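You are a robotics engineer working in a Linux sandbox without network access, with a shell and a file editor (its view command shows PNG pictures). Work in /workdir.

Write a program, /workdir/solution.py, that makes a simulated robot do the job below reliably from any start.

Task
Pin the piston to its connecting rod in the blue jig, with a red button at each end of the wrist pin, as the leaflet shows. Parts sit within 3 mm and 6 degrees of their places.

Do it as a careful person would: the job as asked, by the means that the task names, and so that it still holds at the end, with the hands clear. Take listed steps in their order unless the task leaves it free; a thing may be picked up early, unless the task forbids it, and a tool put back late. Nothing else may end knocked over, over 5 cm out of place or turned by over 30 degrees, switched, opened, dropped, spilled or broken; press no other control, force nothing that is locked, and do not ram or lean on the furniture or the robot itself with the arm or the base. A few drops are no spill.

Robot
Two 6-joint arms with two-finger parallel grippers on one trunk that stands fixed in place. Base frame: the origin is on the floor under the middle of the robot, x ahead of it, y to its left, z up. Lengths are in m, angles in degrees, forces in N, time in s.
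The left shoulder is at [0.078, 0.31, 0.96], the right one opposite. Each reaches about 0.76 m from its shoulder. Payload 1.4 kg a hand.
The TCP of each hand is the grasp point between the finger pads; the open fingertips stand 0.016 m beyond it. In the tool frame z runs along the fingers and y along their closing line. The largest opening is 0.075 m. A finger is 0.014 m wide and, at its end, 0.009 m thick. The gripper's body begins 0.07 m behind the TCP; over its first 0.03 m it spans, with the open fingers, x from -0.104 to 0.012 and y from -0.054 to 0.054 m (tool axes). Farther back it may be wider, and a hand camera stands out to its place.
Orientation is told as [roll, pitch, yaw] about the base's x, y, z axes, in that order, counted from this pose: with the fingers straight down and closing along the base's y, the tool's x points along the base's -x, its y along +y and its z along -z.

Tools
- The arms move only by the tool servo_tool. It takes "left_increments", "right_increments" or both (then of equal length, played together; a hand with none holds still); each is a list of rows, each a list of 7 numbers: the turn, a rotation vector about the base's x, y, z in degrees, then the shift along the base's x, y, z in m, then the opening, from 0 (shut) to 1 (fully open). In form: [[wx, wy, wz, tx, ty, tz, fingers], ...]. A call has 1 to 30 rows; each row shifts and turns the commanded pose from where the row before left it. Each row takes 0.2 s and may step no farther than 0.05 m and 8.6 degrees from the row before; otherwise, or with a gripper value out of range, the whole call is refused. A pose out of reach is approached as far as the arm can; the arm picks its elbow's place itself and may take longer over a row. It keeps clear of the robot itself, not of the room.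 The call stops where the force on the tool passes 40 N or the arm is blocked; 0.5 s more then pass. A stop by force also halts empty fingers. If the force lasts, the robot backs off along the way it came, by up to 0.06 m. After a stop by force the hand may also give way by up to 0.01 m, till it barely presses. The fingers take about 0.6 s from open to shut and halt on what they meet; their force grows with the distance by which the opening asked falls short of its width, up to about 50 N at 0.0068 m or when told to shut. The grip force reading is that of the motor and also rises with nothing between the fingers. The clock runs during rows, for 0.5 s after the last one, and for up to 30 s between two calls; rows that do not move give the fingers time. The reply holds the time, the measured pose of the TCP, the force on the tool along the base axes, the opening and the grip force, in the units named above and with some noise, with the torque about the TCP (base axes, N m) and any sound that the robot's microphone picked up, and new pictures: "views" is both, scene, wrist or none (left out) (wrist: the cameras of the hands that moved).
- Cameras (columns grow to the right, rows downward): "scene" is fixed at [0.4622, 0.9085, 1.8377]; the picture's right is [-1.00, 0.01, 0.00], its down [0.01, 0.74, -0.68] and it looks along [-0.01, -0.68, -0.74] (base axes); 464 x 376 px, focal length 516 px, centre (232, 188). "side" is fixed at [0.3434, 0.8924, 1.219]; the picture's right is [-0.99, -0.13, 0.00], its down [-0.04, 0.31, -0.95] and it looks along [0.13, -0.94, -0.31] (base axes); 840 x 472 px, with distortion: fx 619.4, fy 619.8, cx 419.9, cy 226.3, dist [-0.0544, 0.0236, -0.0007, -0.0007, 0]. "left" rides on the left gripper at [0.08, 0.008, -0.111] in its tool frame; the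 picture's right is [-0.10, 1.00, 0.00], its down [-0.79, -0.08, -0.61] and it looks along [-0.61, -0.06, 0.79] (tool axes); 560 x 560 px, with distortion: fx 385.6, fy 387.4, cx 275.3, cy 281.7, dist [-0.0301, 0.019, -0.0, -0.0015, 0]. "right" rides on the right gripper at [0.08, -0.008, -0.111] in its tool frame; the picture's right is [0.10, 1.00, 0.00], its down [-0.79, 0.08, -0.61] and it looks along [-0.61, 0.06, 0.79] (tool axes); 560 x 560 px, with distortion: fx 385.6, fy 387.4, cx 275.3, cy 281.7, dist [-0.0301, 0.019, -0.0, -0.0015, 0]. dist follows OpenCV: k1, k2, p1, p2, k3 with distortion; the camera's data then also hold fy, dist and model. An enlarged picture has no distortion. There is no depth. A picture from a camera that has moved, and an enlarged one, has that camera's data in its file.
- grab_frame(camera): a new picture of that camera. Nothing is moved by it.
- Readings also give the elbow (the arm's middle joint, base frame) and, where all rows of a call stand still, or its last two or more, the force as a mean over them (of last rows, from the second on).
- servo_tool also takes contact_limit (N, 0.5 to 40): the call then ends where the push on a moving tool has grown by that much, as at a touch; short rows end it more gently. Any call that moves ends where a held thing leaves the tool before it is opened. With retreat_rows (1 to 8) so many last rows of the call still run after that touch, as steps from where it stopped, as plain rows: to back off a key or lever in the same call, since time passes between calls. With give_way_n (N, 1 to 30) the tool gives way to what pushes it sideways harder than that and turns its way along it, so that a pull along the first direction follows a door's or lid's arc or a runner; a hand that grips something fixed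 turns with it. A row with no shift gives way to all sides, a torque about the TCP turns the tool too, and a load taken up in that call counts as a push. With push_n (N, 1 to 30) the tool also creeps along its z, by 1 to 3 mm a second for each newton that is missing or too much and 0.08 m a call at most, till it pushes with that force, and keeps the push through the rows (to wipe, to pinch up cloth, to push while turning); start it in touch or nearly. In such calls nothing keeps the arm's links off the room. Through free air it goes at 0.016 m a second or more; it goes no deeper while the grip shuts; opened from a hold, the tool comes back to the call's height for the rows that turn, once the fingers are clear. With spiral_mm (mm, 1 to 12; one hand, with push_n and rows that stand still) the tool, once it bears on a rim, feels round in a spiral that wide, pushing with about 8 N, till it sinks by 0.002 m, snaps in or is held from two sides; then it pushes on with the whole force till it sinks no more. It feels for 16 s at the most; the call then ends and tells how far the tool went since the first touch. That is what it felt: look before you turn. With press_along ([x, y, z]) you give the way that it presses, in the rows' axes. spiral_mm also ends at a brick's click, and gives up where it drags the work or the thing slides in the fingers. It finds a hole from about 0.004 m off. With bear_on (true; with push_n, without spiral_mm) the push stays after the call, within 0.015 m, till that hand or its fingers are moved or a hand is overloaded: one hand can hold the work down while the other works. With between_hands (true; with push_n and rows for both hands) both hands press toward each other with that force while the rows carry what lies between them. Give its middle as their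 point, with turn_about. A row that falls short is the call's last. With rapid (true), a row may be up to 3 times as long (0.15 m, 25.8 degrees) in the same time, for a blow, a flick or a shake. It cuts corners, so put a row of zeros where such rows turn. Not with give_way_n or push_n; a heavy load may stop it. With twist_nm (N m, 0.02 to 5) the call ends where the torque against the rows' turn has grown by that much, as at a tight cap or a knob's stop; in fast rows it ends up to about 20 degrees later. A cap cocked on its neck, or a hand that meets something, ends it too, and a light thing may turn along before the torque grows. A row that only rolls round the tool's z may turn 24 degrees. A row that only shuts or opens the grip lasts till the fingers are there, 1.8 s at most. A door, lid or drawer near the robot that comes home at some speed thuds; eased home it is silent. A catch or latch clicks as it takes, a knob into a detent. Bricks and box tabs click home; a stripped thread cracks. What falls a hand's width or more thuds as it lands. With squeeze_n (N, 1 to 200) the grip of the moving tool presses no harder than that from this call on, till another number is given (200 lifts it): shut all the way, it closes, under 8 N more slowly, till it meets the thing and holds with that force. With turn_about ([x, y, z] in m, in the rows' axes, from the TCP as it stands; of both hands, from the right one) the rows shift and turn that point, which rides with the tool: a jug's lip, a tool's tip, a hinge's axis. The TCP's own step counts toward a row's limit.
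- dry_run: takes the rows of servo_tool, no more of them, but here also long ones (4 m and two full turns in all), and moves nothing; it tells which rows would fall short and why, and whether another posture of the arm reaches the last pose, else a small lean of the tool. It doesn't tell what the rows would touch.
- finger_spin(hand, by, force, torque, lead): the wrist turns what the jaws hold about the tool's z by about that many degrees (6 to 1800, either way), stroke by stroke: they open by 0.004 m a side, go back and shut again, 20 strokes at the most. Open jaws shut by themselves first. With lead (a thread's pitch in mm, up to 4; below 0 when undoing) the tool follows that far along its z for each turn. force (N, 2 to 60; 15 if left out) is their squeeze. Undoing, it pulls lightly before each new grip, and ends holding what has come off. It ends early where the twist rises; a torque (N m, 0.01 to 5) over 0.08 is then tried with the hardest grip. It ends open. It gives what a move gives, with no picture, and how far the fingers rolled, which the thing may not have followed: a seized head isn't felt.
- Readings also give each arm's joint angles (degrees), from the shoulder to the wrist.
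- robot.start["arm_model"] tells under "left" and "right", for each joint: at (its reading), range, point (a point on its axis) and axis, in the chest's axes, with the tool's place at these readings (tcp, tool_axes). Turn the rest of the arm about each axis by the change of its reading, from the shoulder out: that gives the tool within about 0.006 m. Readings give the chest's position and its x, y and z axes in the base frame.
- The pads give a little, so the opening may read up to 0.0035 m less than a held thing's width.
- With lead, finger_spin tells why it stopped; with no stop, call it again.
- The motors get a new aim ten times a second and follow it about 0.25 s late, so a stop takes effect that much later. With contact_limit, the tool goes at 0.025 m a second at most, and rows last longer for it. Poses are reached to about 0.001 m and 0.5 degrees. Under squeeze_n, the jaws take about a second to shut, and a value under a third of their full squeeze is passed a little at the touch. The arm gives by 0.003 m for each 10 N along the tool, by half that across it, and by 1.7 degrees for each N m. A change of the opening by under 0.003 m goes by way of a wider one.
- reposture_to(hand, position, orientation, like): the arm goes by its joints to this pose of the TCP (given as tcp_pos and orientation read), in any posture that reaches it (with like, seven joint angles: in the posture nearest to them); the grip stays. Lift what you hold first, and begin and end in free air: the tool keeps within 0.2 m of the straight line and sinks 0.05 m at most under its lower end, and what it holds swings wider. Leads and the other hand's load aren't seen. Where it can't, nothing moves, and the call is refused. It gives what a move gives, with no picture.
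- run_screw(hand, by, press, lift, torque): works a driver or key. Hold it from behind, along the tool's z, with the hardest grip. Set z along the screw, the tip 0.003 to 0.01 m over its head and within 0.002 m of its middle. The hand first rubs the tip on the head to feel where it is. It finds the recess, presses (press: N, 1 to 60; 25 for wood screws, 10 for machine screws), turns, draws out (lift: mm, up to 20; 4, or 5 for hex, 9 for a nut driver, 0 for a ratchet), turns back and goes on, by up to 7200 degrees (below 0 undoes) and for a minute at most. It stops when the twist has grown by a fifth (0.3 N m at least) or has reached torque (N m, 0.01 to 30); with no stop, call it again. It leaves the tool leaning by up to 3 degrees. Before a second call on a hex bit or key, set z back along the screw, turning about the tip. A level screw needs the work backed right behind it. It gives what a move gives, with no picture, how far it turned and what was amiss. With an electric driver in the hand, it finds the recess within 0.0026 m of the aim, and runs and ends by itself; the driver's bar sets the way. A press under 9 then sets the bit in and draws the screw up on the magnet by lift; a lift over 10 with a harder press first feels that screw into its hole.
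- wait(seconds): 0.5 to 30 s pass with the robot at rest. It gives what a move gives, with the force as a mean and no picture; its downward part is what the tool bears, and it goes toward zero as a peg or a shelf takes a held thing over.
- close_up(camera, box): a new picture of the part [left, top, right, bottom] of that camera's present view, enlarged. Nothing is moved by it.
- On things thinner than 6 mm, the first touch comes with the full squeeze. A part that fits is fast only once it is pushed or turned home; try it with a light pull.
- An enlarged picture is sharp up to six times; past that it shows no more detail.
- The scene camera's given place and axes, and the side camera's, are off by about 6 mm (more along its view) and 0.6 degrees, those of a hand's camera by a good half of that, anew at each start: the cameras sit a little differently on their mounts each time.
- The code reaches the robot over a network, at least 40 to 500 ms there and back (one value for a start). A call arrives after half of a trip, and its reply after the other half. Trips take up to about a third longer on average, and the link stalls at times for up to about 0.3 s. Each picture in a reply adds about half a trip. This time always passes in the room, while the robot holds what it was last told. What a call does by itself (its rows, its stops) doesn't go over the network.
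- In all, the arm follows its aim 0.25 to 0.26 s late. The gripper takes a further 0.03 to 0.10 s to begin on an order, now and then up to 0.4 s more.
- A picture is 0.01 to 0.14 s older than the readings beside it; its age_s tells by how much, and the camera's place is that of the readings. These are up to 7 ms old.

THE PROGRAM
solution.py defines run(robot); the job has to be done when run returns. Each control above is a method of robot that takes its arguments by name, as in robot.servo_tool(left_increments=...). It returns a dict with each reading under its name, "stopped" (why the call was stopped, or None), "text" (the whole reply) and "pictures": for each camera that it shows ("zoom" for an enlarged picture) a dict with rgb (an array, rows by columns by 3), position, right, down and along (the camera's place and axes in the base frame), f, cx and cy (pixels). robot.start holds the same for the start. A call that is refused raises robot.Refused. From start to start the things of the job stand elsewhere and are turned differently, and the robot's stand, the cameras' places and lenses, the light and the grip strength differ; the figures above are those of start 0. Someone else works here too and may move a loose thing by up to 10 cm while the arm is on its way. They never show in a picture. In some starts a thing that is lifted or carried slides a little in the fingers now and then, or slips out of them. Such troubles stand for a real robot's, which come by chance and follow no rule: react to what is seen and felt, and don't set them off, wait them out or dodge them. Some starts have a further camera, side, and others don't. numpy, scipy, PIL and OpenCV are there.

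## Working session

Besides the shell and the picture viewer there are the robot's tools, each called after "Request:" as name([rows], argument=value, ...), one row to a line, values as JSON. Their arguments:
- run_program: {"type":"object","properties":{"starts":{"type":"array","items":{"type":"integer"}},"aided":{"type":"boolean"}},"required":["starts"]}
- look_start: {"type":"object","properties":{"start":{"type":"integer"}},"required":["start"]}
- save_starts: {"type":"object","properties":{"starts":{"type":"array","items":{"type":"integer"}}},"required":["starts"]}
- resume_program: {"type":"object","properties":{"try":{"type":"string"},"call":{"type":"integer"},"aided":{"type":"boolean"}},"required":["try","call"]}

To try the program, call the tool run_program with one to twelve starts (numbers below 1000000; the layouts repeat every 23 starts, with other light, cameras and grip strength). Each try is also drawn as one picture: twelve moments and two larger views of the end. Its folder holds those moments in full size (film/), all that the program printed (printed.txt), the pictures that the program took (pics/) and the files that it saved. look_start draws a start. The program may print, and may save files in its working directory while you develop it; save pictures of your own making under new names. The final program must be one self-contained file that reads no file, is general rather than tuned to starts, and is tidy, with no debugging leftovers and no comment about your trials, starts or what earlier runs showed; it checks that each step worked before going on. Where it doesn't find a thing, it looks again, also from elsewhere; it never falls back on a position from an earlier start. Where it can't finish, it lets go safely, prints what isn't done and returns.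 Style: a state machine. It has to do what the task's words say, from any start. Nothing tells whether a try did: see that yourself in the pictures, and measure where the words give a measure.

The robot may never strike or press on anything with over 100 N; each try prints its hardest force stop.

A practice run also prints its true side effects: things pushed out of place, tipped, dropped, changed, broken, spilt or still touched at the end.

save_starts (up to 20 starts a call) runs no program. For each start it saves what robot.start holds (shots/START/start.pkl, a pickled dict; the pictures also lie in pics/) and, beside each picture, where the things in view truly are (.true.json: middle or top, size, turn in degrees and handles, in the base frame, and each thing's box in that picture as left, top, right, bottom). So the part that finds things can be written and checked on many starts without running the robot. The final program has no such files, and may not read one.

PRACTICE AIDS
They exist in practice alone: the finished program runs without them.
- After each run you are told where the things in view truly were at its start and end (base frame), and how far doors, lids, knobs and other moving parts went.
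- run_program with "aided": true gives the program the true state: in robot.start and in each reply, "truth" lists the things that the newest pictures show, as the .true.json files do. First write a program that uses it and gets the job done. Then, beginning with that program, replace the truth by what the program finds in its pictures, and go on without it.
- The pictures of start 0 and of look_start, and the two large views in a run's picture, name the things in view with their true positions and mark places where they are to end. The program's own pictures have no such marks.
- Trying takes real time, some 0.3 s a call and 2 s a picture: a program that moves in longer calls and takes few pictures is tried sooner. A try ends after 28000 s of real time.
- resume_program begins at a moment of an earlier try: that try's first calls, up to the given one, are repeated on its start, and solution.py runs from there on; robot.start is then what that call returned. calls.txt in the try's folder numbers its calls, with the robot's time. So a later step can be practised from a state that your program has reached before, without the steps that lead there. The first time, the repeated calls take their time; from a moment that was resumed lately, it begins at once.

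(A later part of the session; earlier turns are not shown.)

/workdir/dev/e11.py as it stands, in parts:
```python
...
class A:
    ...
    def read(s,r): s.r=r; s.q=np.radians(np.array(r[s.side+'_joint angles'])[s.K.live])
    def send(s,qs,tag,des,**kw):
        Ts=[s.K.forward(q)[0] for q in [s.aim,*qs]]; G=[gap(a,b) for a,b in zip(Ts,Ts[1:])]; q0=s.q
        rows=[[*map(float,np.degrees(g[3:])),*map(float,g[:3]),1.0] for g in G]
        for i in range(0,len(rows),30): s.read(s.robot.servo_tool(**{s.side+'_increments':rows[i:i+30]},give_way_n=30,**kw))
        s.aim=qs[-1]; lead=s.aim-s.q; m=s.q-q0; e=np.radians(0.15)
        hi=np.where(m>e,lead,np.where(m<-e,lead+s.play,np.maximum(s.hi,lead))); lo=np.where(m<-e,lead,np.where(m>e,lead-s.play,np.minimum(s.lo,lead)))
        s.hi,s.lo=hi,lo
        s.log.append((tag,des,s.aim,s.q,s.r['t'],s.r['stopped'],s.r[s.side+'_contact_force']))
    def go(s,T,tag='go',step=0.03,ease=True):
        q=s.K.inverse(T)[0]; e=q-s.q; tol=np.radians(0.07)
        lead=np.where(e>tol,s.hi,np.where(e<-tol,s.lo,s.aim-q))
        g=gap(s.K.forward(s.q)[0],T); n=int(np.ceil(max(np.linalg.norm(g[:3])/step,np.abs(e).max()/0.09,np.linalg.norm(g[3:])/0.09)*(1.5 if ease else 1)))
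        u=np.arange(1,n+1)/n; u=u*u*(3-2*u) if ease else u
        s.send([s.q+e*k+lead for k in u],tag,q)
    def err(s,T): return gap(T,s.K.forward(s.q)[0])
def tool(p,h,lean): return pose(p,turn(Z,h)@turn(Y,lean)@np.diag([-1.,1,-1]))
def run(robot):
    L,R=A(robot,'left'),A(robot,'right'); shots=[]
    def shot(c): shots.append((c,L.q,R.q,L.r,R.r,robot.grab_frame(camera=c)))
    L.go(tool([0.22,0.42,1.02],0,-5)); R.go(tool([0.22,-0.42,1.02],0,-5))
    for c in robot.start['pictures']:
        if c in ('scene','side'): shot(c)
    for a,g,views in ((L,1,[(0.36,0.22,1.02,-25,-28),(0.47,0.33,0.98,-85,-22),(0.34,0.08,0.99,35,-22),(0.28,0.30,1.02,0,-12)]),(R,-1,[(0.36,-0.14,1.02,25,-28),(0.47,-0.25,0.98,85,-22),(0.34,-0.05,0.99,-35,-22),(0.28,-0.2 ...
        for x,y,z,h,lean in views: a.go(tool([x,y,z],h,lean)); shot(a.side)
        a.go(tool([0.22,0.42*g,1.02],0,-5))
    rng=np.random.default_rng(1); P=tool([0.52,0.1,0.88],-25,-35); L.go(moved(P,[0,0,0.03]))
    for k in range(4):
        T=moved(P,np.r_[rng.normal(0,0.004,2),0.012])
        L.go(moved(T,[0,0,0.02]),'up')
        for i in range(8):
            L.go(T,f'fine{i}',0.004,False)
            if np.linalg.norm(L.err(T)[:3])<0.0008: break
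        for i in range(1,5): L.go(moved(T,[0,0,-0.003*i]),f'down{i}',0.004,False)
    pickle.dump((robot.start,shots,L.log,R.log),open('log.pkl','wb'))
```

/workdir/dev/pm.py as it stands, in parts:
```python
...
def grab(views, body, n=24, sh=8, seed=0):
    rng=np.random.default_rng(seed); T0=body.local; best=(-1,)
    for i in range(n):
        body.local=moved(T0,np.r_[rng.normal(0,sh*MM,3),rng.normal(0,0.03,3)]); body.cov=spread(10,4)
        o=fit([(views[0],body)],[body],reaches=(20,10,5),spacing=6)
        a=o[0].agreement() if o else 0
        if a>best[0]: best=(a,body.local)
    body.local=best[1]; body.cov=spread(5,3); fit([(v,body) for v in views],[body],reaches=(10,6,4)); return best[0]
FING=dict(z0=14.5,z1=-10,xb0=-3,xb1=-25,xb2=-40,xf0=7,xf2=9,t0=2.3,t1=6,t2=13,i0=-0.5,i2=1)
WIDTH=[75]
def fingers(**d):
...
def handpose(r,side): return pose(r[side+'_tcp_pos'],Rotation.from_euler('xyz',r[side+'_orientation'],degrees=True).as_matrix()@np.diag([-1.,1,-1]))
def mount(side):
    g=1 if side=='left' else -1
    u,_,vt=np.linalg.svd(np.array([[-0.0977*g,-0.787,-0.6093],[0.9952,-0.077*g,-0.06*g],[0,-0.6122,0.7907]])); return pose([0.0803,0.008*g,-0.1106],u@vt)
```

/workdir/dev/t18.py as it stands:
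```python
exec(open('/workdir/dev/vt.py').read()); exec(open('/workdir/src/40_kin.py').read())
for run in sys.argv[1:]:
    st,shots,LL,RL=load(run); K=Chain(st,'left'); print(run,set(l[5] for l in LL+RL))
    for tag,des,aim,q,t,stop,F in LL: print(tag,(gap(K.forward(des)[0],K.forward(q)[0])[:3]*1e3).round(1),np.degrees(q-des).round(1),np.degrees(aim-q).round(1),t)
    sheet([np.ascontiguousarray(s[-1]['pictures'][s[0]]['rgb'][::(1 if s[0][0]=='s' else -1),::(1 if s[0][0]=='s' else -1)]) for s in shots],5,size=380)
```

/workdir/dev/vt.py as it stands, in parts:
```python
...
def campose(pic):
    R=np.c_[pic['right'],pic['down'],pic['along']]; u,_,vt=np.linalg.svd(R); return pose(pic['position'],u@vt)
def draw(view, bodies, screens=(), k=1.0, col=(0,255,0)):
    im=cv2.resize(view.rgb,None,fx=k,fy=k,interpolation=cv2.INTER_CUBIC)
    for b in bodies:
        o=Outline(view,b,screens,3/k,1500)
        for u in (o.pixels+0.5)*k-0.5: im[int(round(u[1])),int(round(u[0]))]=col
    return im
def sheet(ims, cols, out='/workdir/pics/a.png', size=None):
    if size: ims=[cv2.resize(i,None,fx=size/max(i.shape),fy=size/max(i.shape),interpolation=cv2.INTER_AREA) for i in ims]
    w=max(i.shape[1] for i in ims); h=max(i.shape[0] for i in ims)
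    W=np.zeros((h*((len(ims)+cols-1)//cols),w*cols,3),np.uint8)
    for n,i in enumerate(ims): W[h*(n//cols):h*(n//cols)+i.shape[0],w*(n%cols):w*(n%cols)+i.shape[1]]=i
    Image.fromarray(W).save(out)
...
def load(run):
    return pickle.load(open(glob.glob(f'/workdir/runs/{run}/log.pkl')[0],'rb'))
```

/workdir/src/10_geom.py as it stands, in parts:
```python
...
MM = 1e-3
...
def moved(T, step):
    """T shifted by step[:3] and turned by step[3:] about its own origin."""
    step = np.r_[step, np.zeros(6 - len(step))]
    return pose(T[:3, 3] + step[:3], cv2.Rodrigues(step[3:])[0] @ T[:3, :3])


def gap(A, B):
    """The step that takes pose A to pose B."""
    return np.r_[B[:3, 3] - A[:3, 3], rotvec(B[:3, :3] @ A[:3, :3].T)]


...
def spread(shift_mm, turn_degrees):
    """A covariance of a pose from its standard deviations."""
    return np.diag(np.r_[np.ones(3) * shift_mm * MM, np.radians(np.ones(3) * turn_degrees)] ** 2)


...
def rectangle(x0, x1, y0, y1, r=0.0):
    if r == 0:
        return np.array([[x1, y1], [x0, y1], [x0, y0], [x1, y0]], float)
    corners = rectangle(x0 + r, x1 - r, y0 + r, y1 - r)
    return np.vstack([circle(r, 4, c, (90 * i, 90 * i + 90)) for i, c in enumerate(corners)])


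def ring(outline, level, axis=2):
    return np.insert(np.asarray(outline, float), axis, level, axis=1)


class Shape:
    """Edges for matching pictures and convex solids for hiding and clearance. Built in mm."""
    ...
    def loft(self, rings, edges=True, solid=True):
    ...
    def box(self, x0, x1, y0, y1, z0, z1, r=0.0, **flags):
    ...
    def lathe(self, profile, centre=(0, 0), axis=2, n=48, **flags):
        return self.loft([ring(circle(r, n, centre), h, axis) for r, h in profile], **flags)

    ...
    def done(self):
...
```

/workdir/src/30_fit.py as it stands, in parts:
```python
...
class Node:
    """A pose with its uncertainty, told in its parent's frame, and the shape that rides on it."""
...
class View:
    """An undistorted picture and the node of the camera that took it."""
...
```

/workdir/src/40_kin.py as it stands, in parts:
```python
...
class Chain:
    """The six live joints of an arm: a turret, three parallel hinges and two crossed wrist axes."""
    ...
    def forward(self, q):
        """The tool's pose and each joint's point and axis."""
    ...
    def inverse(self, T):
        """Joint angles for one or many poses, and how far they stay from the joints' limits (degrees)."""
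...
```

```bash
cd /workdir && python dev/t18.py 014_start100
```

```text
014_start100 {None}
go [ 0.6  1.2 -0.1] [-0.   0.2 -0.1 -0.1  0.2  0.1] [-0.1 -0.7  0.7  0.6 -0.5 -0.4] 3.5
go [-1.4  0.1 -0.1] [-0.2 -0.  -0.   0.4 -0.4 -0.1] [ 0.4  0.4 -0.4 -0.7 -0.1  0.4] 12.8
go [-0.2  0.1  1.4] [ 0.2 -0.5  0.5 -0.5  0.5  0.3] [-0.2  0.9 -0.9  0.7 -0.6 -0.5] 18.5
go [-0.3  0.5 -2.5] [-0.2  0.7 -0.4  0.5 -0.5 -0.5] [ 0.4 -0.9  0.6 -0.7  0.5  0.6] 29.9
go [-0.2 -0.7  0.6] [ 0.4 -0.7  0.4 -0.4  0.4  0.5] [-0.3 -0.2  0.2 -0.2 -0.6 -0.5] 35.2
go [ 0.6  0.9 -0.9] [-0.   0.3 -0.  -0.1  0.1 -0. ] [-0.3  0.6 -0.9  0.8 -0.7 -0.5] 38.2
go [-1.8  0.2  1.2] [-0.1  0.  -0.6  1.1 -0.3  0. ] [ 0.1  0.6 -0.3 -1.2  0.3  0.1] 73.4
up [ 1.  -0.3 -0.7] [ 0.   0.   0.2 -0.6  0.  -0.1] [-0.3 -0.6  0.5 -0.6  0.3 -0.4] 74.3
fine0 [-0.3  1.1  1.3] [-0.1 -0.4  0.4 -0.2  0.  -0. ] [-0.2  1.   0.1 -0.4  0.3  0.2] 76.0
fine1 [-0.8 -1.4 -1.7] [ 0.2  0.2 -0.  -0.   0.1  0.2] [-0.1  0.7 -0.9  0.5  0.2  0. ] 76.9
fine2 [1.8 0.8 0.5] [-0.2  0.1 -0.2 -0.1 -0.2 -0.3] [-0.3 -0.5 -0.7  0.6 -0.2 -0.3] 77.7
fine3 [-1.1  0.4 -1.4] [ 0.   0.1 -0.   0.3  0.   0.1] [ 0.1 -0.6  0.4  0.3  0.5  0.3] 78.6
fine4 [-0.6 -0.7 -0.7] [ 0.1  0.1 -0.1  0.2  0.  -0. ] [-0.  -0.7  0.5 -0.8  0.5 -0.3] 79.5
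fine5 [ 0.9  1.5 -2.2] [-0.2  0.1  0.4 -0.6  0.  -0. ] [-0.1 -0.8  0.1 -0.2  0.5 -0.3] 80.3
fine6 [ 0.8 -1.2  2.2] [ 0.1  0.1 -0.7  0.6  0.  -0.1] [ 0.1 -1.  -0.3  0.1  0.5 -0.2] 81.2
fine7 [ 1.5  1.5 -0.1] [-0.2  0.   0.1 -0.3  0.1  0.1] [-0.  -1.   0.7 -0.5  0.4  0.2] 82.1
down1 [-0.8 -0.2 -1.1] [ 0.1 -0.1  0.4 -0.3  0.1 -0.2] [ 0.2  0.8  0.3 -0.1 -0.3 -0.2] 83.0
down2 [-1.5  0.8 -2.5] [ 0.   0.2 -0.   0.4  0.1  0.1] [-0.1  0.6  0.3 -0.5 -0.5  0.3] 83.8
down3 [-0.3 -1.1 -0.1] [ 0.1  0.  -0.  -0.  -0.1 -0.1] [-0.2  0.6  0.4 -0.5 -0.4 -0.2] 84.7
down4 [0.7 1.1 1.8] [-0.2 -0.1 -0.3  0.4 -0.1  0.2] [-0.1  0.7  0.7 -0.9  0.4  0.2] 85.6
up [ 1.  -2.3 -4.8] [ 0.2  0.9 -0.4 -0.2 -0.1 -0.2] [ 0.1 -1.4 -0.3  0.2  0.5  0.4] 86.7
fine0 [-0.4  0.9  0.4] [-0.1 -0.2  0.2 -0.  -0.1  0.1] [-0.1 -0.1  0.6 -0.7  0.5  0.4] 88.1
fine1 [-0.5 -2.3  1.8] [ 0.2 -0.3  0.2 -0.3 -0.1  0.5] [ 0.   0.2 -0.7 -0.4  0.5 -0. ] 89.0
fine2 [1.3 1.3 1.8] [-0.1 -0.2  0.  -0.1  0.2 -0.1] [-0.2  0.3 -0.7  0.6  0.2 -0.5] 89.9
fine3 [-0.5 -1.5  2.7] [ 0.2 -0.2 -0.3  0.4  0.  -0. ] [-0.1  0.5 -0.4  0.2 -0.6  0.2] 90.7
fine4 [ 0.3  0.4 -0.3] [-0.1 -0.1  0.3 -0.4 -0.2 -0. ] [-0.3  0.6  0.4 -0.3 -0.4  0.2] 91.6
down1 [-1.  -1.1 -0.7] [ 0.2  0.   0.1 -0.   0.1  0.2] [-0.2  0.6  0.3 -0.3  0.2 -0. ] 92.6
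down2 [-0.3  0.9  1.4] [-0.1 -0.1 -0.3  0.6 -0.2 -0.3] [-0.4  0.7  0.6 -0.9 -0.4 -0.3] 93.5
down3 [ 0.1 -0.6  0.5] [ 0.1 -0.2  0.3 -0.4  0.1  0.1] [-0.2  0.9  0.3 -0.5  0.2  0.2] 94.5
down4 [ 0.3  1.5 -2.3] [-0.2  0.3 -0.1  0.1 -0.1  0.2] [-0.3  0.5  0.4 -0.6 -0.5  0.1] 95.4
up [ 0.7 -0.1 -3.5] [-0.1  0.6 -0.3  0.1 -0.1  0. ] [-0.3 -1.2 -0.5  0.3 -0.4 -0.4] 96.5
fine0 [0.4 0.9 5.1] [-0.1 -0.5 -0.4  0.7  0.2  0. ] [-0.3  0.3  1.1 -1.2  0.2 -0.4] 98.1
fine1 [-0.2  0.7  0.8] [-0.1 -0.5  0.7 -0.6 -0.  -0.2] [-0.3  0.8  0.4 -0.6 -0.5 -0.2] 99.2
fine2 [ 1.1  0.2 -1.8] [-0.1  0.2  0.1 -0.4  0.1  0.2] [-0.3  0.5 -0.8  0.7 -0.6  0.2] 100.1
fine3 [1.9 0.2 1.1] [-0.2  0.1 -0.4  0.1 -0.2 -0.2] [-0.2 -0.7 -0.4  0.7 -0.4 -0.3] 100.9
fine4 [-3.6 -0.4 -3.6] [ 0.1  0.   0.5  0.2 -0.1  0.2] [-0.1 -0.7  0.2  0.6  0.4  0.1] 101.8
fine5 [1.9 1.2 0.9] [-0.2  0.1 -0.4  0.2  0.1 -0.3] [-0.3 -0.8 -0.5 -0.4  0.3 -0.2] 102.9
fine6 [-1.  -0.1 -1. ] [ 0.  -0.1  0.3 -0.1 -0.   0. ] [ 0.  -0.8  0.3 -0.2 -0.4  0.3] 103.8
fine7 [-0.7 -1.1  0.7] [ 0.1  0.  -0.3  0.5 -0.   0. ] [-0.1 -0.9 -0.5  0.2 -0.4  0.3] 104.6
down1 [2.7 0.2 3.4] [-0.2 -0.1 -0.3 -0.1 -0.   0.1] [-0.1  0.4  1.  -0.6 -0.4  0.2] 105.5
down2 [-2.6 -0.7 -1.6] [ 0.1 -0.1  0.5 -0.  -0.1  0. ] [ 0.1  0.6  0.5 -0.5 -0.3 -0.3] 106.5
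down3 [0.9 0.2 0.3] [-0.1  0.1 -0.1 -0.  -0.  -0.1] [-0.2  0.5 -0.5 -0.5  0.3 -0.2] 107.4
down4 [1.3 1.  1.5] [-0.2 -0.1 -0.  -0.2 -0.  -0.2] [-0.1  0.7  0.6 -0.3  0.3 -0.1] 108.3
up [-0.6  0.8 -5.2] [-0.1  0.8 -0.3  0.5 -0.   0.1] [ 0.2 -1.4 -0.1  0.1  0.4  0.2] 109.4
fine0 [-1.4  1.1 -0.2] [-0.1 -0.4  0.6 -0.3 -0.1 -0.3] [ 0.3  0.1  0.4 -0.5  0.5 -0.2] 110.9
fine1 [-0.9 -0.7  1.4] [ 0.1 -0.4  0.3 -0.2  0.1  0.2] [ 0.2  0.5 -1.1  0.5  0.4  0.2] 111.8
fine2 [2.1 0.8 3.4] [-0.2 -0.2 -0.4  0.1 -0.  -0.1] [ 0.   0.6 -0.7  0.4  0.5 -0.4] 112.6
fine3 [ 0.9 -2.1  0.8] [ 0.2 -0.1  0.1 -0.6  0.1 -0.3] [ 0.1  0.7  0.3  0.   0.4 -0.2] 113.7
fine4 [ 0.2  1.1 -0.5] [-0.1  0.   0.   0.   0.2  0.1] [-0.1  0.6 -0.8  0.9  0.3  0.3] 114.6
fine5 [-0.8 -1.5  0.3] [ 0.2 -0.1  0.   0.   0.1 -0.1] [ 0.   0.7 -0.8  0.9 -0.3 -0.2] 115.4
fine6 [ 0.1  1.  -0.5] [-0.1  0.   0.   0.   0.1 -0.2] [-0.3  0.6 -0.8  0.9 -0.3 -0.1] 116.3
fine7 [-0.5 -0.5 -0.5] [0.1 0.  0.  0.  0.2 0.1] [-0.   0.6 -0.8  0.9 -0.4  0.2] 117.2
down1 [0.3 1.  1. ] [-0.1  0.  -0.4  0.5  0.1 -0.3] [-0.3  0.6  0.7 -0.5 -0.5 -0.1] 118.0
down2 [-1.3 -0.3 -0. ] [ 0.1 -0.2  0.2  0.   0.1 -0.1] [-0.1  0.8  0.5 -0.6 -0.5  0.5] 119.1
down3 [-0.1  0.9 -1.3] [-0.1  0.1  0.   0.   0.1  0.1] [-0.3  0.6  0.5 -0.6 -0.5  0.3] 120.0
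down4 [-0.5 -0.3  1. ] [ 0.  -0.1 -0.2  0.3 -0.1 -0.1] [ 0.   0.7  0.7 -1.  -0.3 -0.2] 121.0
```

View /workdir/pics/a.png

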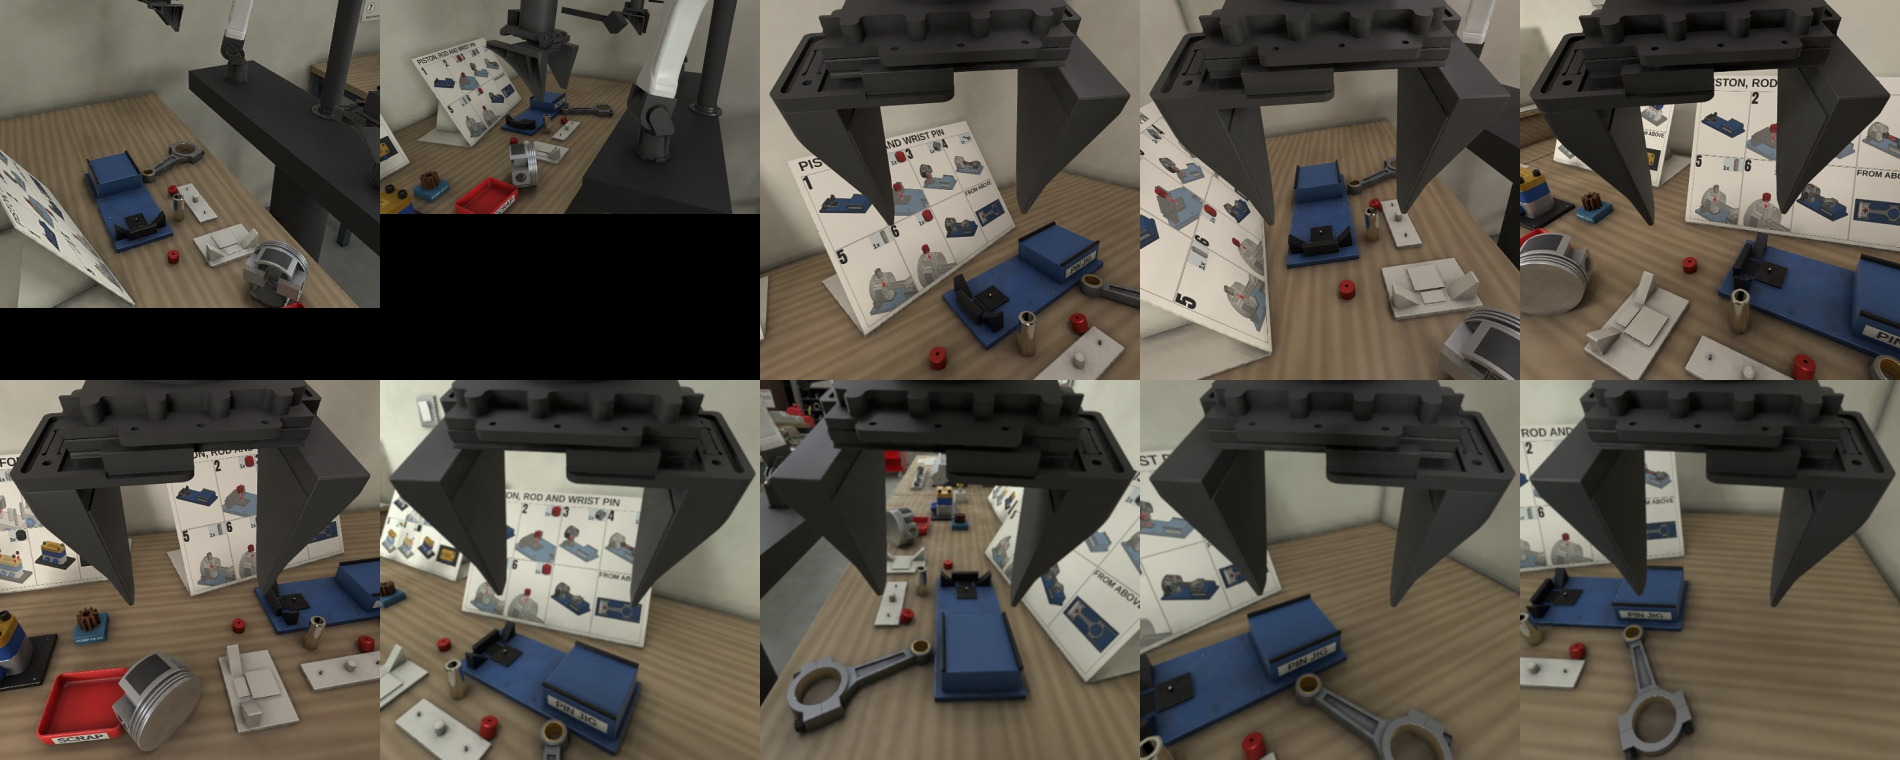

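```bash
cd /workdir && python - <<'E'
s=open('dev/e11.py').read()
a=s.index("    rng=np.random.default_rng(1)"); b=s.index("    pickle.dump")
s=s[:a]+'''    rng=np.random.default_rng(int(1e4*abs(robot.start['left_tcp_pos'][0]))); P=tool([0.52,0.1,0.875],-25,-35); L.go(moved(P,[0,0,0.04]))
    L.mid=(L.hi+L.lo)/2
    for v in rng.permutation(6):
        L.var=[(0.5,1,1,0),(0.5,1,3,0),(0.7,0.75,2,0),(0.5,1,2,1),(0.8,0.8,3,1),(0.8,1,2,2)][v]
        T=moved(P,np.r_[rng.normal(0,0.004,2),0.012])
        L.des=L.q; L.fine(moved(T,[0,0,0.025]),'up',1)
        for h in (12,4,0): L.fine(moved(T,[0,0,h*MM]),'near')
        T=moved(T,np.r_[rng.normal(0,0.002,2),0])
        for i in range(6):
            L.fine(T,f'v{v}fine{i}')
            if np.linalg.norm(L.err(T)[:2])<0.0007: break
        for i in range(1,5): L.fine(moved(T,[0,0,-0.003*i]),f'v{v}down{i}')
'''+s[b:]
s=s.replace("    def err(s,T)",'''    def fine(s,T,tag,force=0):
        gain,scale,least,mode=s.var; half=np.radians([0.2,0.65,0.55,0.55,0.42,0.3])
        q=s.K.inverse(T)[0]; d=q-s.des; e=q-s.q; want=d+gain*(e-d); s.des=q
        if mode:
            H,p,a=s.K.forward(s.q); J=np.vstack([np.cross(a,H[:3,3]-p).T,a.T])/np.array([0.0005,0.0005,0.002,0.02,0.02,0.02])[:,None]
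            ready=(s.aim-s.q-s.mid)/half; best=(1e9,)
            for use in itertools.product((0,1),repeat=6):
                use=np.array(use,bool); x=np.zeros(6); y=J@want
                if use.any(): A_=J[:,use]; x[use]=np.linalg.solve(A_.T@A_+np.eye(use.sum())/0.02**2,A_.T@(y+J[:,~use]@(0*x[~use]))+want[use]/0.02**2)
                noise=use*np.where(ready*np.sign(x)>0.6,0.5,1.0)*np.radians([0.12,0.2,0.25,0.25,0.2,0.2])*(1 if mode==1 else 1.5)
                c=((J@x-y)**2).sum()+((J*noise)**2).sum()+((q-s.q-x)**2).sum()/0.012**2
                if c<best[0]: best=(c,x)
            want=best[1]; tol=1e-9
        else: tol=np.radians(0.07)
        end=np.where(abs(want)>tol,s.q+want+s.mid+np.sign(want)*half*scale,s.aim)
        n=max(least,int(np.ceil(np.linalg.norm(s.err(T)[:3])/0.005))); q0=s.q
        s.send(np.linspace(s.aim,end,n+1)[1:],tag,q)
        m=s.q-q0; lead=s.aim-s.q
        s.mid=np.where(abs(m)>np.radians(0.15),s.mid+0.5*(lead-np.sign(m)*half-s.mid),np.where((abs(want)>tol)&(abs(m)<0.001),s.mid+np.sign(want)*np.radians(0.08),s.mid))
    def err(s,T)''')
open('dev/e12.py','w').write(s)
E
cat src/10_geom.py src/40_kin.py dev/e12.py > solution.py
```

```text
(no output)
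```

Request:
run_program(starts=[92,93,94,95,96,97,98,99,101,102,103], aided=true)

```text
start 92: the program ran to its end; ended at 146 s after 96 calls; force stops 0; side effects: none; picture: runs/015_start92/film.png
truly, at the start (base frame, m): red pin button middle [0.375, 0.039, 0.739], turned 112.0 degrees; forged piston middle [0.497, 0.095, 0.784], turned -2.0 degrees; bushed connecting rod middle [0.496, -0.314, 0.742], turned 162.0 degrees; steel wrist pin middle [0.465, 0.005, 0.769], turned 90.0 degrees; red pin button middle [0.387, -0.009, 0.739], turned -99.0 degrees; scrap tray middle [0.475, 0.38, 0.744], turned -90.0 degrees; black cover nut middle [0.557, 0.527, 0.827], turned -90.0 degrees; black cover nut middle [0.592, 0.527, 0.827], turned -90.0 degrees; gold pump cover middle [0.575, 0.57, 0.814], turned -90.0 degrees; blue gear housing middle [0.575, 0.57, 0.792], turned -90.0 degrees; rusty gear middle [0.625, 0.42, 0.764], turned -90.0 degrees; gear carton middle [0.625, 0.42, 0.74], turned -90.0 degrees
truly, at the end (base frame, m): red pin button middle [0.375, 0.039, 0.739], turned 112.0 degrees; forged piston middle [0.497, 0.095, 0.784], turned -2.0 degrees; bushed connecting rod middle [0.496, -0.314, 0.742], turned 162.0 degrees; steel wrist pin middle [0.465, 0.005, 0.769], turned 90.0 degrees; red pin button middle [0.387, -0.009, 0.739], turned -99.0 degrees; scrap tray middle [0.475, 0.38, 0.744], turned -90.0 degrees; piston leaflet middle [0.861, 0.016, 0.863], turned -91.0 degrees; rusty gear middle [0.625, 0.42, 0.764], turned -90.0 degrees; gear carton middle [0.625, 0.42, 0.74], turned -90.0 degrees; black cover nut middle [0.557, 0.527, 0.827], turned -90.0 degrees; black cover nut middle [0.592, 0.527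, 0.827], turned -90.0 degrees

start 93: the program ran to its end; ended at 167 s after 93 calls; force stops 0; side effects: none; picture: runs/015_start93/film.png
truly, at the start (base frame, m): red pin button middle [0.62, 0.226, 0.739], turned 15.0 degrees; forged piston middle [0.447, 0.343, 0.78], turned 126.0 degrees; bushed connecting rod middle [0.545, -0.243, 0.742], turned 139.0 degrees; steel wrist pin middle [0.517, 0.075, 0.761], turned 77.0 degrees; red pin button middle [0.419, 0.005, 0.739], turned 176.0 degrees
truly, at the end (base frame, m): red pin button middle [0.62, 0.226, 0.739], turned 15.0 degrees; forged piston middle [0.447, 0.343, 0.78], turned 126.0 degrees; bushed connecting rod middle [0.545, -0.243, 0.742], turned 139.0 degrees; steel wrist pin middle [0.517, 0.075, 0.761], turned 77.0 degrees; red pin button middle [0.419, 0.005, 0.739], turned 176.0 degrees; piston leaflet middle [0.793, 0.16, 0.863], turned -84.0 degrees; scrap tray middle [0.475, 0.48, 0.744], turned -90.0 degrees; rusty gear middle [0.625, 0.52, 0.764], turned -90.0 degrees

start 94: the program ran to its end; ended at 179 s after 103 calls; force stops 0; side effects: none; picture: runs/015_start94/film.png
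truly, at the start (base frame, m): red pin button middle [0.409, 0.08, 0.739], turned -90.0 degrees; forged piston middle [0.439, 0.295, 0.781], turned 23.0 degrees; bushed connecting rod middle [0.537, -0.304, 0.742], turned -43.0 degrees; steel wrist pin middle [0.561, 0.123, 0.761], turned 3.0 degrees; red pin button middle [0.448, -0.077, 0.743], turned -38.0 degrees; scrap tray middle [0.474, 0.392, 0.744], turned -93.0 degrees
truly, at the end (base frame, m): red pin button middle [0.409, 0.08, 0.739], turned -90.0 degrees; forged piston middle [0.439, 0.295, 0.781], turned 23.0 degrees; bushed connecting rod middle [0.537, -0.304, 0.742], turned -43.0 degrees; steel wrist pin middle [0.561, 0.123, 0.761], turned 3.0 degrees; red pin button middle [0.448, -0.077, 0.743], turned -38.0 degrees; scrap tray middle [0.474, 0.392, 0.744], turned -93.0 degrees; piston leaflet middle [0.816, -0.043, 0.863], turned -94.0 degrees; rusty gear middle [0.625, 0.42, 0.764], turned -90.0 degrees; gear carton middle [0.625, 0.42, 0.74], turned -90.0 degrees; black cover nut middle [0.557, 0.527, 0.827], turned -90.0 degrees; black cover nut middle [0.592, 0.527, 0.827], turned -90.0 degrees

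start 95: the program ran to its end; ended at 164 s after 90 calls; force stops 0; side effects: none; picture: runs/015_start95/film.png
truly, at the start (base frame, m): red pin button middle [0.331, 0.161, 0.739], turned 8.0 degrees; forged piston middle [0.58, 0.238, 0.781], turned 113.0 degrees; bushed connecting rod middle [0.368, -0.159, 0.742], turned -80.0 degrees; steel wrist pin middle [0.472, 0.071, 0.761], turned -62.0 degrees; red pin button middle [0.337, -0.001, 0.739], turned -111.0 degrees; scrap tray middle [0.425, 0.43, 0.744], turned -90.0 degrees; rusty gear middle [0.575, 0.47, 0.764], turned -90.0 degrees; gear carton middle [0.575, 0.47, 0.74], turned -90.0 degrees
truly, at the end (base frame, m): red pin button middle [0.331, 0.161, 0.739], turned 8.0 degrees; forged piston middle [0.58, 0.238, 0.781], turned 113.0 degrees; bushed connecting rod middle [0.368, -0.159, 0.742], turned -80.0 degrees; steel wrist pin middle [0.472, 0.071, 0.761], turned -62.0 degrees; red pin button middle [0.337, -0.001, 0.739], turned -111.0 degrees; piston leaflet middle [0.813, -0.043, 0.863], turned -90.0 degrees; scrap tray middle [0.425, 0.43, 0.744], turned -90.0 degrees; rusty gear middle [0.575, 0.47, 0.764], turned -90.0 degrees; gear carton middle [0.575, 0.47, 0.74], turned -90.0 degrees

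start 96: the program ran to its end; ended at 147 s after 94 calls; force stops 0; side effects: none; picture: runs/015_start96/film.png
truly, at the start (base frame, m): red pin button middle [0.571, 0.2, 0.739], turned -100.0 degrees; forged piston middle [0.47, 0.279, 0.781], turned 5.0 degrees; bushed connecting rod middle [0.443, -0.118, 0.742], turned -155.0 degrees; steel wrist pin middle [0.402, 0.111, 0.761], turned -101.0 degrees; red pin button middle [0.502, 0.1, 0.739], turned 172.0 degrees; scrap tray middle [0.475, 0.43, 0.744], turned -90.0 degrees; rusty gear middle [0.625, 0.47, 0.764], turned -90.0 degrees; gear carton middle [0.625, 0.47, 0.74], turned -90.0 degrees
truly, at the end (base frame, m): red pin button middle [0.571, 0.2, 0.739], turned -100.0 degrees; forged piston middle [0.47, 0.279, 0.781], turned 5.0 degrees; bushed connecting rod middle [0.443, -0.118, 0.742], turned -155.0 degrees; steel wrist pin middle [0.402, 0.111, 0.761], turned -101.0 degrees; red pin button middle [0.502, 0.1, 0.739], turned 172.0 degrees; piston leaflet middle [0.842, 0.014, 0.863], turned -90.0 degrees; scrap tray middle [0.475, 0.43, 0.744], turned -90.0 degrees; rusty gear middle [0.625, 0.47, 0.764], turned -90.0 degrees; gear carton middle [0.625, 0.47, 0.74], turned -90.0 degrees

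start 97: the program ran to its end; ended at 192 s after 98 calls; force stops 0; side effects: none; picture: runs/015_start97/film.png
truly, at the start (base frame, m): red pin button middle [0.306, 0.039, 0.739], turned 116.0 degrees; forged piston middle [0.428, 0.379, 0.759], turned 143.0 degrees; bushed connecting rod middle [0.451, -0.224, 0.742], turned 1.0 degrees; steel wrist pin middle [0.345, 0.065, 0.742], turned -104.0 degrees; red pin button middle [0.358, -0.085, 0.739], turned 52.0 degrees; scrap tray middle [0.346, 0.473, 0.744], turned -160.0 degrees
truly, at the end (base frame, m): red pin button middle [0.306, 0.039, 0.739], turned 116.0 degrees; forged piston middle [0.428, 0.379, 0.759], turned 143.0 degrees; bushed connecting rod middle [0.451, -0.224, 0.742], turned 1.0 degrees; steel wrist pin middle [0.345, 0.065, 0.742], turned -104.0 degrees; red pin button middle [0.358, -0.085, 0.739], turned 52.0 degrees; piston leaflet middle [0.78, -0.11, 0.863], turned -82.0 degrees; rusty gear middle [0.575, 0.47, 0.764], turned -90.0 degrees; gear carton middle [0.575, 0.47, 0.74], turned -90.0 degrees; scrap tray middle [0.346, 0.473, 0.744], turned -160.0 degrees

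start 98: the program ran to its end; ended at 182 s after 97 calls; force stops 0; side effects: none; picture: runs/015_start98/film.png
truly, at the start (base frame, m): red pin button middle [0.318, 0.053, 0.739], turned -87.0 degrees; forged piston middle [0.499, 0.211, 0.784], turned 48.0 degrees; bushed connecting rod middle [0.404, -0.198, 0.742], turned -103.0 degrees; steel wrist pin middle [0.475, 0.1, 0.761], turned -19.0 degrees; red pin button middle [0.372, 0.026, 0.741], turned 88.0 degrees; black cover nut middle [0.507, 0.527, 0.827], turned -90.0 degrees; scrap tray middle [0.425, 0.38, 0.744], turned -90.0 degrees; black cover nut middle [0.542, 0.527, 0.827], turned -90.0 degrees; gold pump cover middle [0.525, 0.57, 0.814], turned -90.0 degrees; blue gear housing middle [0.525, 0.57, 0.792], turned -90.0 degrees; rusty gear middle [0.575, 0.42, 0.764], turned -90.0 degrees; gear carton middle [0.575, 0.42, 0.74], turned -90.0 degrees
truly, at the end (base frame, m): red pin button middle [0.318, 0.053, 0.739], turned -87.0 degrees; forged piston middle [0.499, 0.211, 0.784], turned 48.0 degrees; bushed connecting rod middle [0.404, -0.198, 0.742], turned -103.0 degrees; steel wrist pin middle [0.475, 0.1, 0.761], turned -19.0 degrees; red pin button middle [0.372, 0.026, 0.741], turned 88.0 degrees; scrap tray middle [0.425, 0.38, 0.744], turned -90.0 degrees; rusty gear middle [0.575, 0.42, 0.764], turned -90.0 degrees; piston leaflet middle [0.793, -0.131, 0.863], turned -91.0 degrees; gear carton middle [0.575, 0.42, 0.74], turned -90.0 degrees; black cover nut middle [0.507, 0.527, 0.827], turned -90.0 degrees; black cover nut middle [0.542, 0.527, 0.827], turned -90.0 degrees

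start 99: the program ran to its end; ended at 173 s after 93 calls; force stops 0; side effects: none; picture: runs/015_start99/film.png
truly, at the start (base frame, m): red pin button middle [0.461, 0.208, 0.741], turned -95.0 degrees; forged piston middle [0.518, 0.348, 0.78], turned -2.0 degrees; bushed connecting rod middle [0.369, -0.091, 0.742], turned -16.0 degrees; steel wrist pin middle [0.331, 0.1, 0.761], turned -19.0 degrees; red pin button middle [0.464, 0.044, 0.739], turned -80.0 degrees; scrap tray middle [0.425, 0.53, 0.744], turned -90.0 degrees
truly, at the end (base frame, m): red pin button middle [0.461, 0.208, 0.741], turned -95.0 degrees; forged piston middle [0.518, 0.348, 0.78], turned -2.0 degrees; bushed connecting rod middle [0.369, -0.091, 0.742], turned -16.0 degrees; steel wrist pin middle [0.331, 0.1, 0.761], turned -19.0 degrees; red pin button middle [0.464, 0.044, 0.739], turned -80.0 degrees; piston leaflet middle [0.777, 0.019, 0.863], turned -105.0 degrees

start 101: the program ran to its end; ended at 152 s after 101 calls; force stops 0; side effects: none; picture: runs/015_start101/film.png
truly, at the start (base frame, m): red pin button middle [0.372, 0.046, 0.739], turned -178.0 degrees; forged piston middle [0.403, 0.24, 0.78], turned -165.0 degrees; bushed connecting rod middle [0.484, -0.242, 0.742], turned -53.0 degrees; steel wrist pin middle [0.377, -0.034, 0.761], turned 110.0 degrees; red pin button middle [0.51, -0.085, 0.739], turned 10.0 degrees; scrap tray middle [0.475, 0.38, 0.744], turned -90.0 degrees
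truly, at the end (base frame, m): red pin button middle [0.372, 0.046, 0.739], turned -178.0 degrees; forged piston middle [0.403, 0.24, 0.78], turned -165.0 degrees; bushed connecting rod middle [0.484, -0.242, 0.742], turned -53.0 degrees; steel wrist pin middle [0.377, -0.034, 0.761], turned 110.0 degrees; red pin button middle [0.51, -0.085, 0.739], turned 10.0 degrees; scrap tray middle [0.475, 0.38, 0.744], turned -90.0 degrees; rusty gear middle [0.625, 0.42, 0.764], turned -90.0 degrees; gear carton middle [0.625, 0.42, 0.74], turned -90.0 degrees; piston leaflet middle [0.829, -0.118, 0.863], turned -97.0 degrees; black cover nut middle [0.557, 0.527, 0.827], turned -90.0 degrees; black cover nut middle [0.592, 0.527, 0.827], turned -90.0 degrees

start 102: the program ran to its end; ended at 155 s after 98 calls; force stops 0; side effects: none; picture: runs/015_start102/film.png
truly, at the start (base frame, m): red pin button middle [0.317, 0.068, 0.739], turned 22.0 degrees; forged piston middle [0.379, 0.307, 0.759], turned 53.0 degrees; bushed connecting rod middle [0.479, -0.334, 0.742], turned -128.0 degrees; steel wrist pin middle [0.32, -0.094, 0.761], turned -40.0 degrees; red pin button middle [0.366, -0.125, 0.739], turned -169.0 degrees
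truly, at the end (base frame, m): red pin button middle [0.317, 0.068, 0.739], turned 22.0 degrees; forged piston middle [0.379, 0.307, 0.759], turned 53.0 degrees; bushed connecting rod middle [0.479, -0.334, 0.742], turned -128.0 degrees; steel wrist pin middle [0.32, -0.094, 0.761], turned -40.0 degrees; red pin button middle [0.366, -0.125, 0.739], turned -169.0 degrees; rusty gear middle [0.575, 0.42, 0.764], turned -90.0 degrees; gear carton middle [0.575, 0.42, 0.74], turned -90.0 degrees; piston leaflet middle [0.764, -0.14, 0.863], turned -105.0 degrees; scrap tray middle [0.44, 0.434, 0.744], turned -102.0 degrees; black cover nut middle [0.507, 0.527, 0.827], turned -90.0 degrees; black cover nut middle [0.542, 0.527, 0.827], turned -90.0 degrees

start 103: the program ran to its end; ended at 151 s after 98 calls; force stops 0; side effects: none; picture: runs/015_start103/film.png
truly, at the start (base frame, m): red pin button middle [0.325, 0.107, 0.739], turned -152.0 degrees; forged piston middle [0.309, 0.369, 0.781], turned 38.0 degrees; bushed connecting rod middle [0.303, -0.223, 0.742], turned 82.0 degrees; steel wrist pin middle [0.273, 0.071, 0.761], turned 78.0 degrees; red pin button middle [0.395, -0.109, 0.739], turned 170.0 degrees; scrap tray middle [0.377, 0.438, 0.744], turned -92.0 degrees
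truly, at the end (base frame, m): red pin button middle [0.325, 0.107, 0.739], turned -152.0 degrees; forged piston middle [0.309, 0.369, 0.781], turned 38.0 degrees; bushed connecting rod middle [0.303, -0.223, 0.742], turned 82.0 degrees; steel wrist pin middle [0.273, 0.071, 0.761], turned 78.0 degrees; red pin button middle [0.395, -0.109, 0.739], turned 170.0 degrees; piston leaflet middle [0.745, 0.0, 0.863], turned -96.0 degrees; rusty gear middle [0.525, 0.47, 0.764], turned -90.0 degrees; gear carton middle [0.525, 0.47, 0.74], turned -90.0 degrees; scrap tray middle [0.377, 0.438, 0.744], turned -92.0 degrees
```

```bash
cd /workdir && cat > dev/t19.py <<'E'
exec(open('/workdir/dev/vt.py').read()); exec(open('/workdir/src/40_kin.py').read())
import collections; E=collections.defaultdict(list)
for f in glob.glob(f'/workdir/runs/{sys.argv[1]}_*/log.pkl'):
    st,shots,LL,RL=pickle.load(open(f,'rb')); K=Chain(st,'left')
    for i,(tag,des,aim,q,t,stop,F) in enumerate(LL):
        e=gap(K.forward(des)[0],K.forward(q)[0])*[1e3,1e3,1e3,57.3,57.3,57.3]; E[tag].append(e)
        if 'fine' in tag and 'down' in LL[i+1][0]: E[tag[:2]+'last'].append(e)
for v in range(6):
    for k in ('fine0','fine1','fine2','fine3','fine5','last','down1','down2','down3','down4'):
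        e=np.array(E[f'v{v}{k}'])
        if len(e): print(f'{k}({len(e)}) {np.sqrt((e[:,:2]**2).sum(1).mean()):.1f}/{np.sqrt((e[:,2]**2).mean()):.1f}/{np.sqrt((e[:,3:]**2).sum(1).mean()):.1f}',end=' ')
    print()
E
python dev/t19.py 015
```

```text
fine0(11) 1.4/2.0/0.4 fine1(10) 1.3/2.3/0.4 fine2(7) 1.5/1.2/0.3 fine3(6) 1.1/1.7/0.3 fine5(5) 1.0/1.1/0.2 last(11) 0.8/2.0/0.3 down1(11) 1.2/2.2/0.4 down2(11) 1.0/2.1/0.3 down3(11) 1.1/2.4/0.3 down4(11) 0.9/2.1/0.3 
fine0(11) 1.1/2.3/0.3 fine1(6) 1.0/2.2/0.3 fine2(5) 1.1/1.9/0.3 fine3(5) 0.9/1.5/0.3 fine5(2) 1.1/0.5/0.3 last(11) 0.7/1.7/0.3 down1(11) 1.2/2.6/0.3 down2(11) 0.7/1.9/0.2 down3(11) 0.9/2.0/0.3 down4(11) 0.9/2.6/0.3 
fine0(11) 1.3/3.1/0.3 fine1(9) 1.4/2.9/0.4 fine2(8) 1.4/2.8/0.4 fine3(7) 1.0/1.9/0.3 fine5(5) 1.1/1.8/0.3 last(11) 0.8/2.0/0.3 down1(11) 1.5/3.5/0.5 down2(11) 1.4/4.2/0.5 down3(11) 1.3/3.9/0.4 down4(11) 1.2/4.2/0.4 
fine0(11) 1.3/2.2/0.4 fine1(11) 1.1/2.2/0.5 fine2(10) 1.3/2.4/0.5 fine3(10) 0.9/2.3/0.6 fine5(7) 1.0/2.2/0.6 last(11) 0.9/2.2/0.6 down1(11) 1.0/1.1/0.6 down2(11) 1.0/2.8/0.6 down3(11) 1.1/3.2/0.6 down4(11) 0.8/3.3/0.6 
fine0(11) 1.5/2.5/0.7 fine1(9) 1.2/1.6/0.7 fine2(6) 1.3/1.4/0.8 fine3(5) 1.4/1.4/0.8 fine5(2) 0.7/0.8/0.9 last(11) 0.5/2.5/0.7 down1(11) 0.7/3.6/0.7 down2(11) 0.8/3.5/0.7 down3(11) 0.7/3.3/0.7 down4(11) 0.8/2.5/0.7 
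fine0(11) 1.6/3.5/0.8 fine1(9) 1.5/4.1/1.0 fine2(7) 1.6/3.4/0.9 fine3(7) 1.2/3.3/0.8 fine5(5) 1.0/2.2/0.9 last(11) 0.8/2.4/0.9 down1(11) 0.8/2.2/0.9 down2(11) 1.0/2.7/1.0 down3(11) 1.1/2.5/0.9 down4(11) 1.0/3.2/0.9 
```

```bash
cd /workdir
cat > dev/t20.py <<'E'
exec(open('/workdir/dev/vt.py').read()); exec(open('/workdir/dev/pm.py').read())
def hand(w,g=1):
    s=Shape(); h=w/2
    for k in (1,-1):
        R=[ring(rectangle(a,b,*sorted((k*(h+i),k*(h+o)))),z) for z,a,b,i,o in ((15,-4.7,7.1,-0.25,2.65),(-11.4,-28.8,7.2,0.8,7.3),(-28,-42.2,7.3,1.5,14.2),(-45,-72,8,2,26),(-61,-94,8,2,26))]
        for a,b in zip(R,R[1:]): s.loft([a,b])
    s.box(-98,10,-h-22,h+22,-70,-55); s.box(-104,12,-54,54,-100,-70); s.lathe([(33,-100),(33,-166)],centre=(-44,0),n=12)
    s.box(73,103,8*g-15,8*g+15,-136,-106); s.box(-20,80,-6,14,-130,-116)
    return s.done()
log=load('008_start7'); ims=[]
for tag,rd,r in log:
    if tag=='gripz' and len(ims)<10:
        p=r['pictures']['zoom']; v=View(p,Node(campose(p),None)); H=Node(handpose(rd,'left'),spread(15,4),hand(rd['left_width']*1e3))
        ims.append((v,H))
out=[]
for v,H in ims[0:6:2]+ims[8:9]:
    grab([v],H,30,12); out.append(draw(v,[H])[::-1,::-1])
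for tag,rd,r in log[19:24:4]:
    p=r['pictures']['left']; H=Node(np.eye(4),None,hand(rd['left_width']*1e3)); v=View(p,Node(mount('left'),spread(3,0.4))); WIDTH[0]=rd['left_width']*1e3
    fit([(v,Node(np.eye(4),None,fingers(**FING)))],[v.camera]); out.append(draw(v,[H])[::-1,::-1])
sheet(out,3)
E
python dev/t20.py
```

```text
(no output)
```

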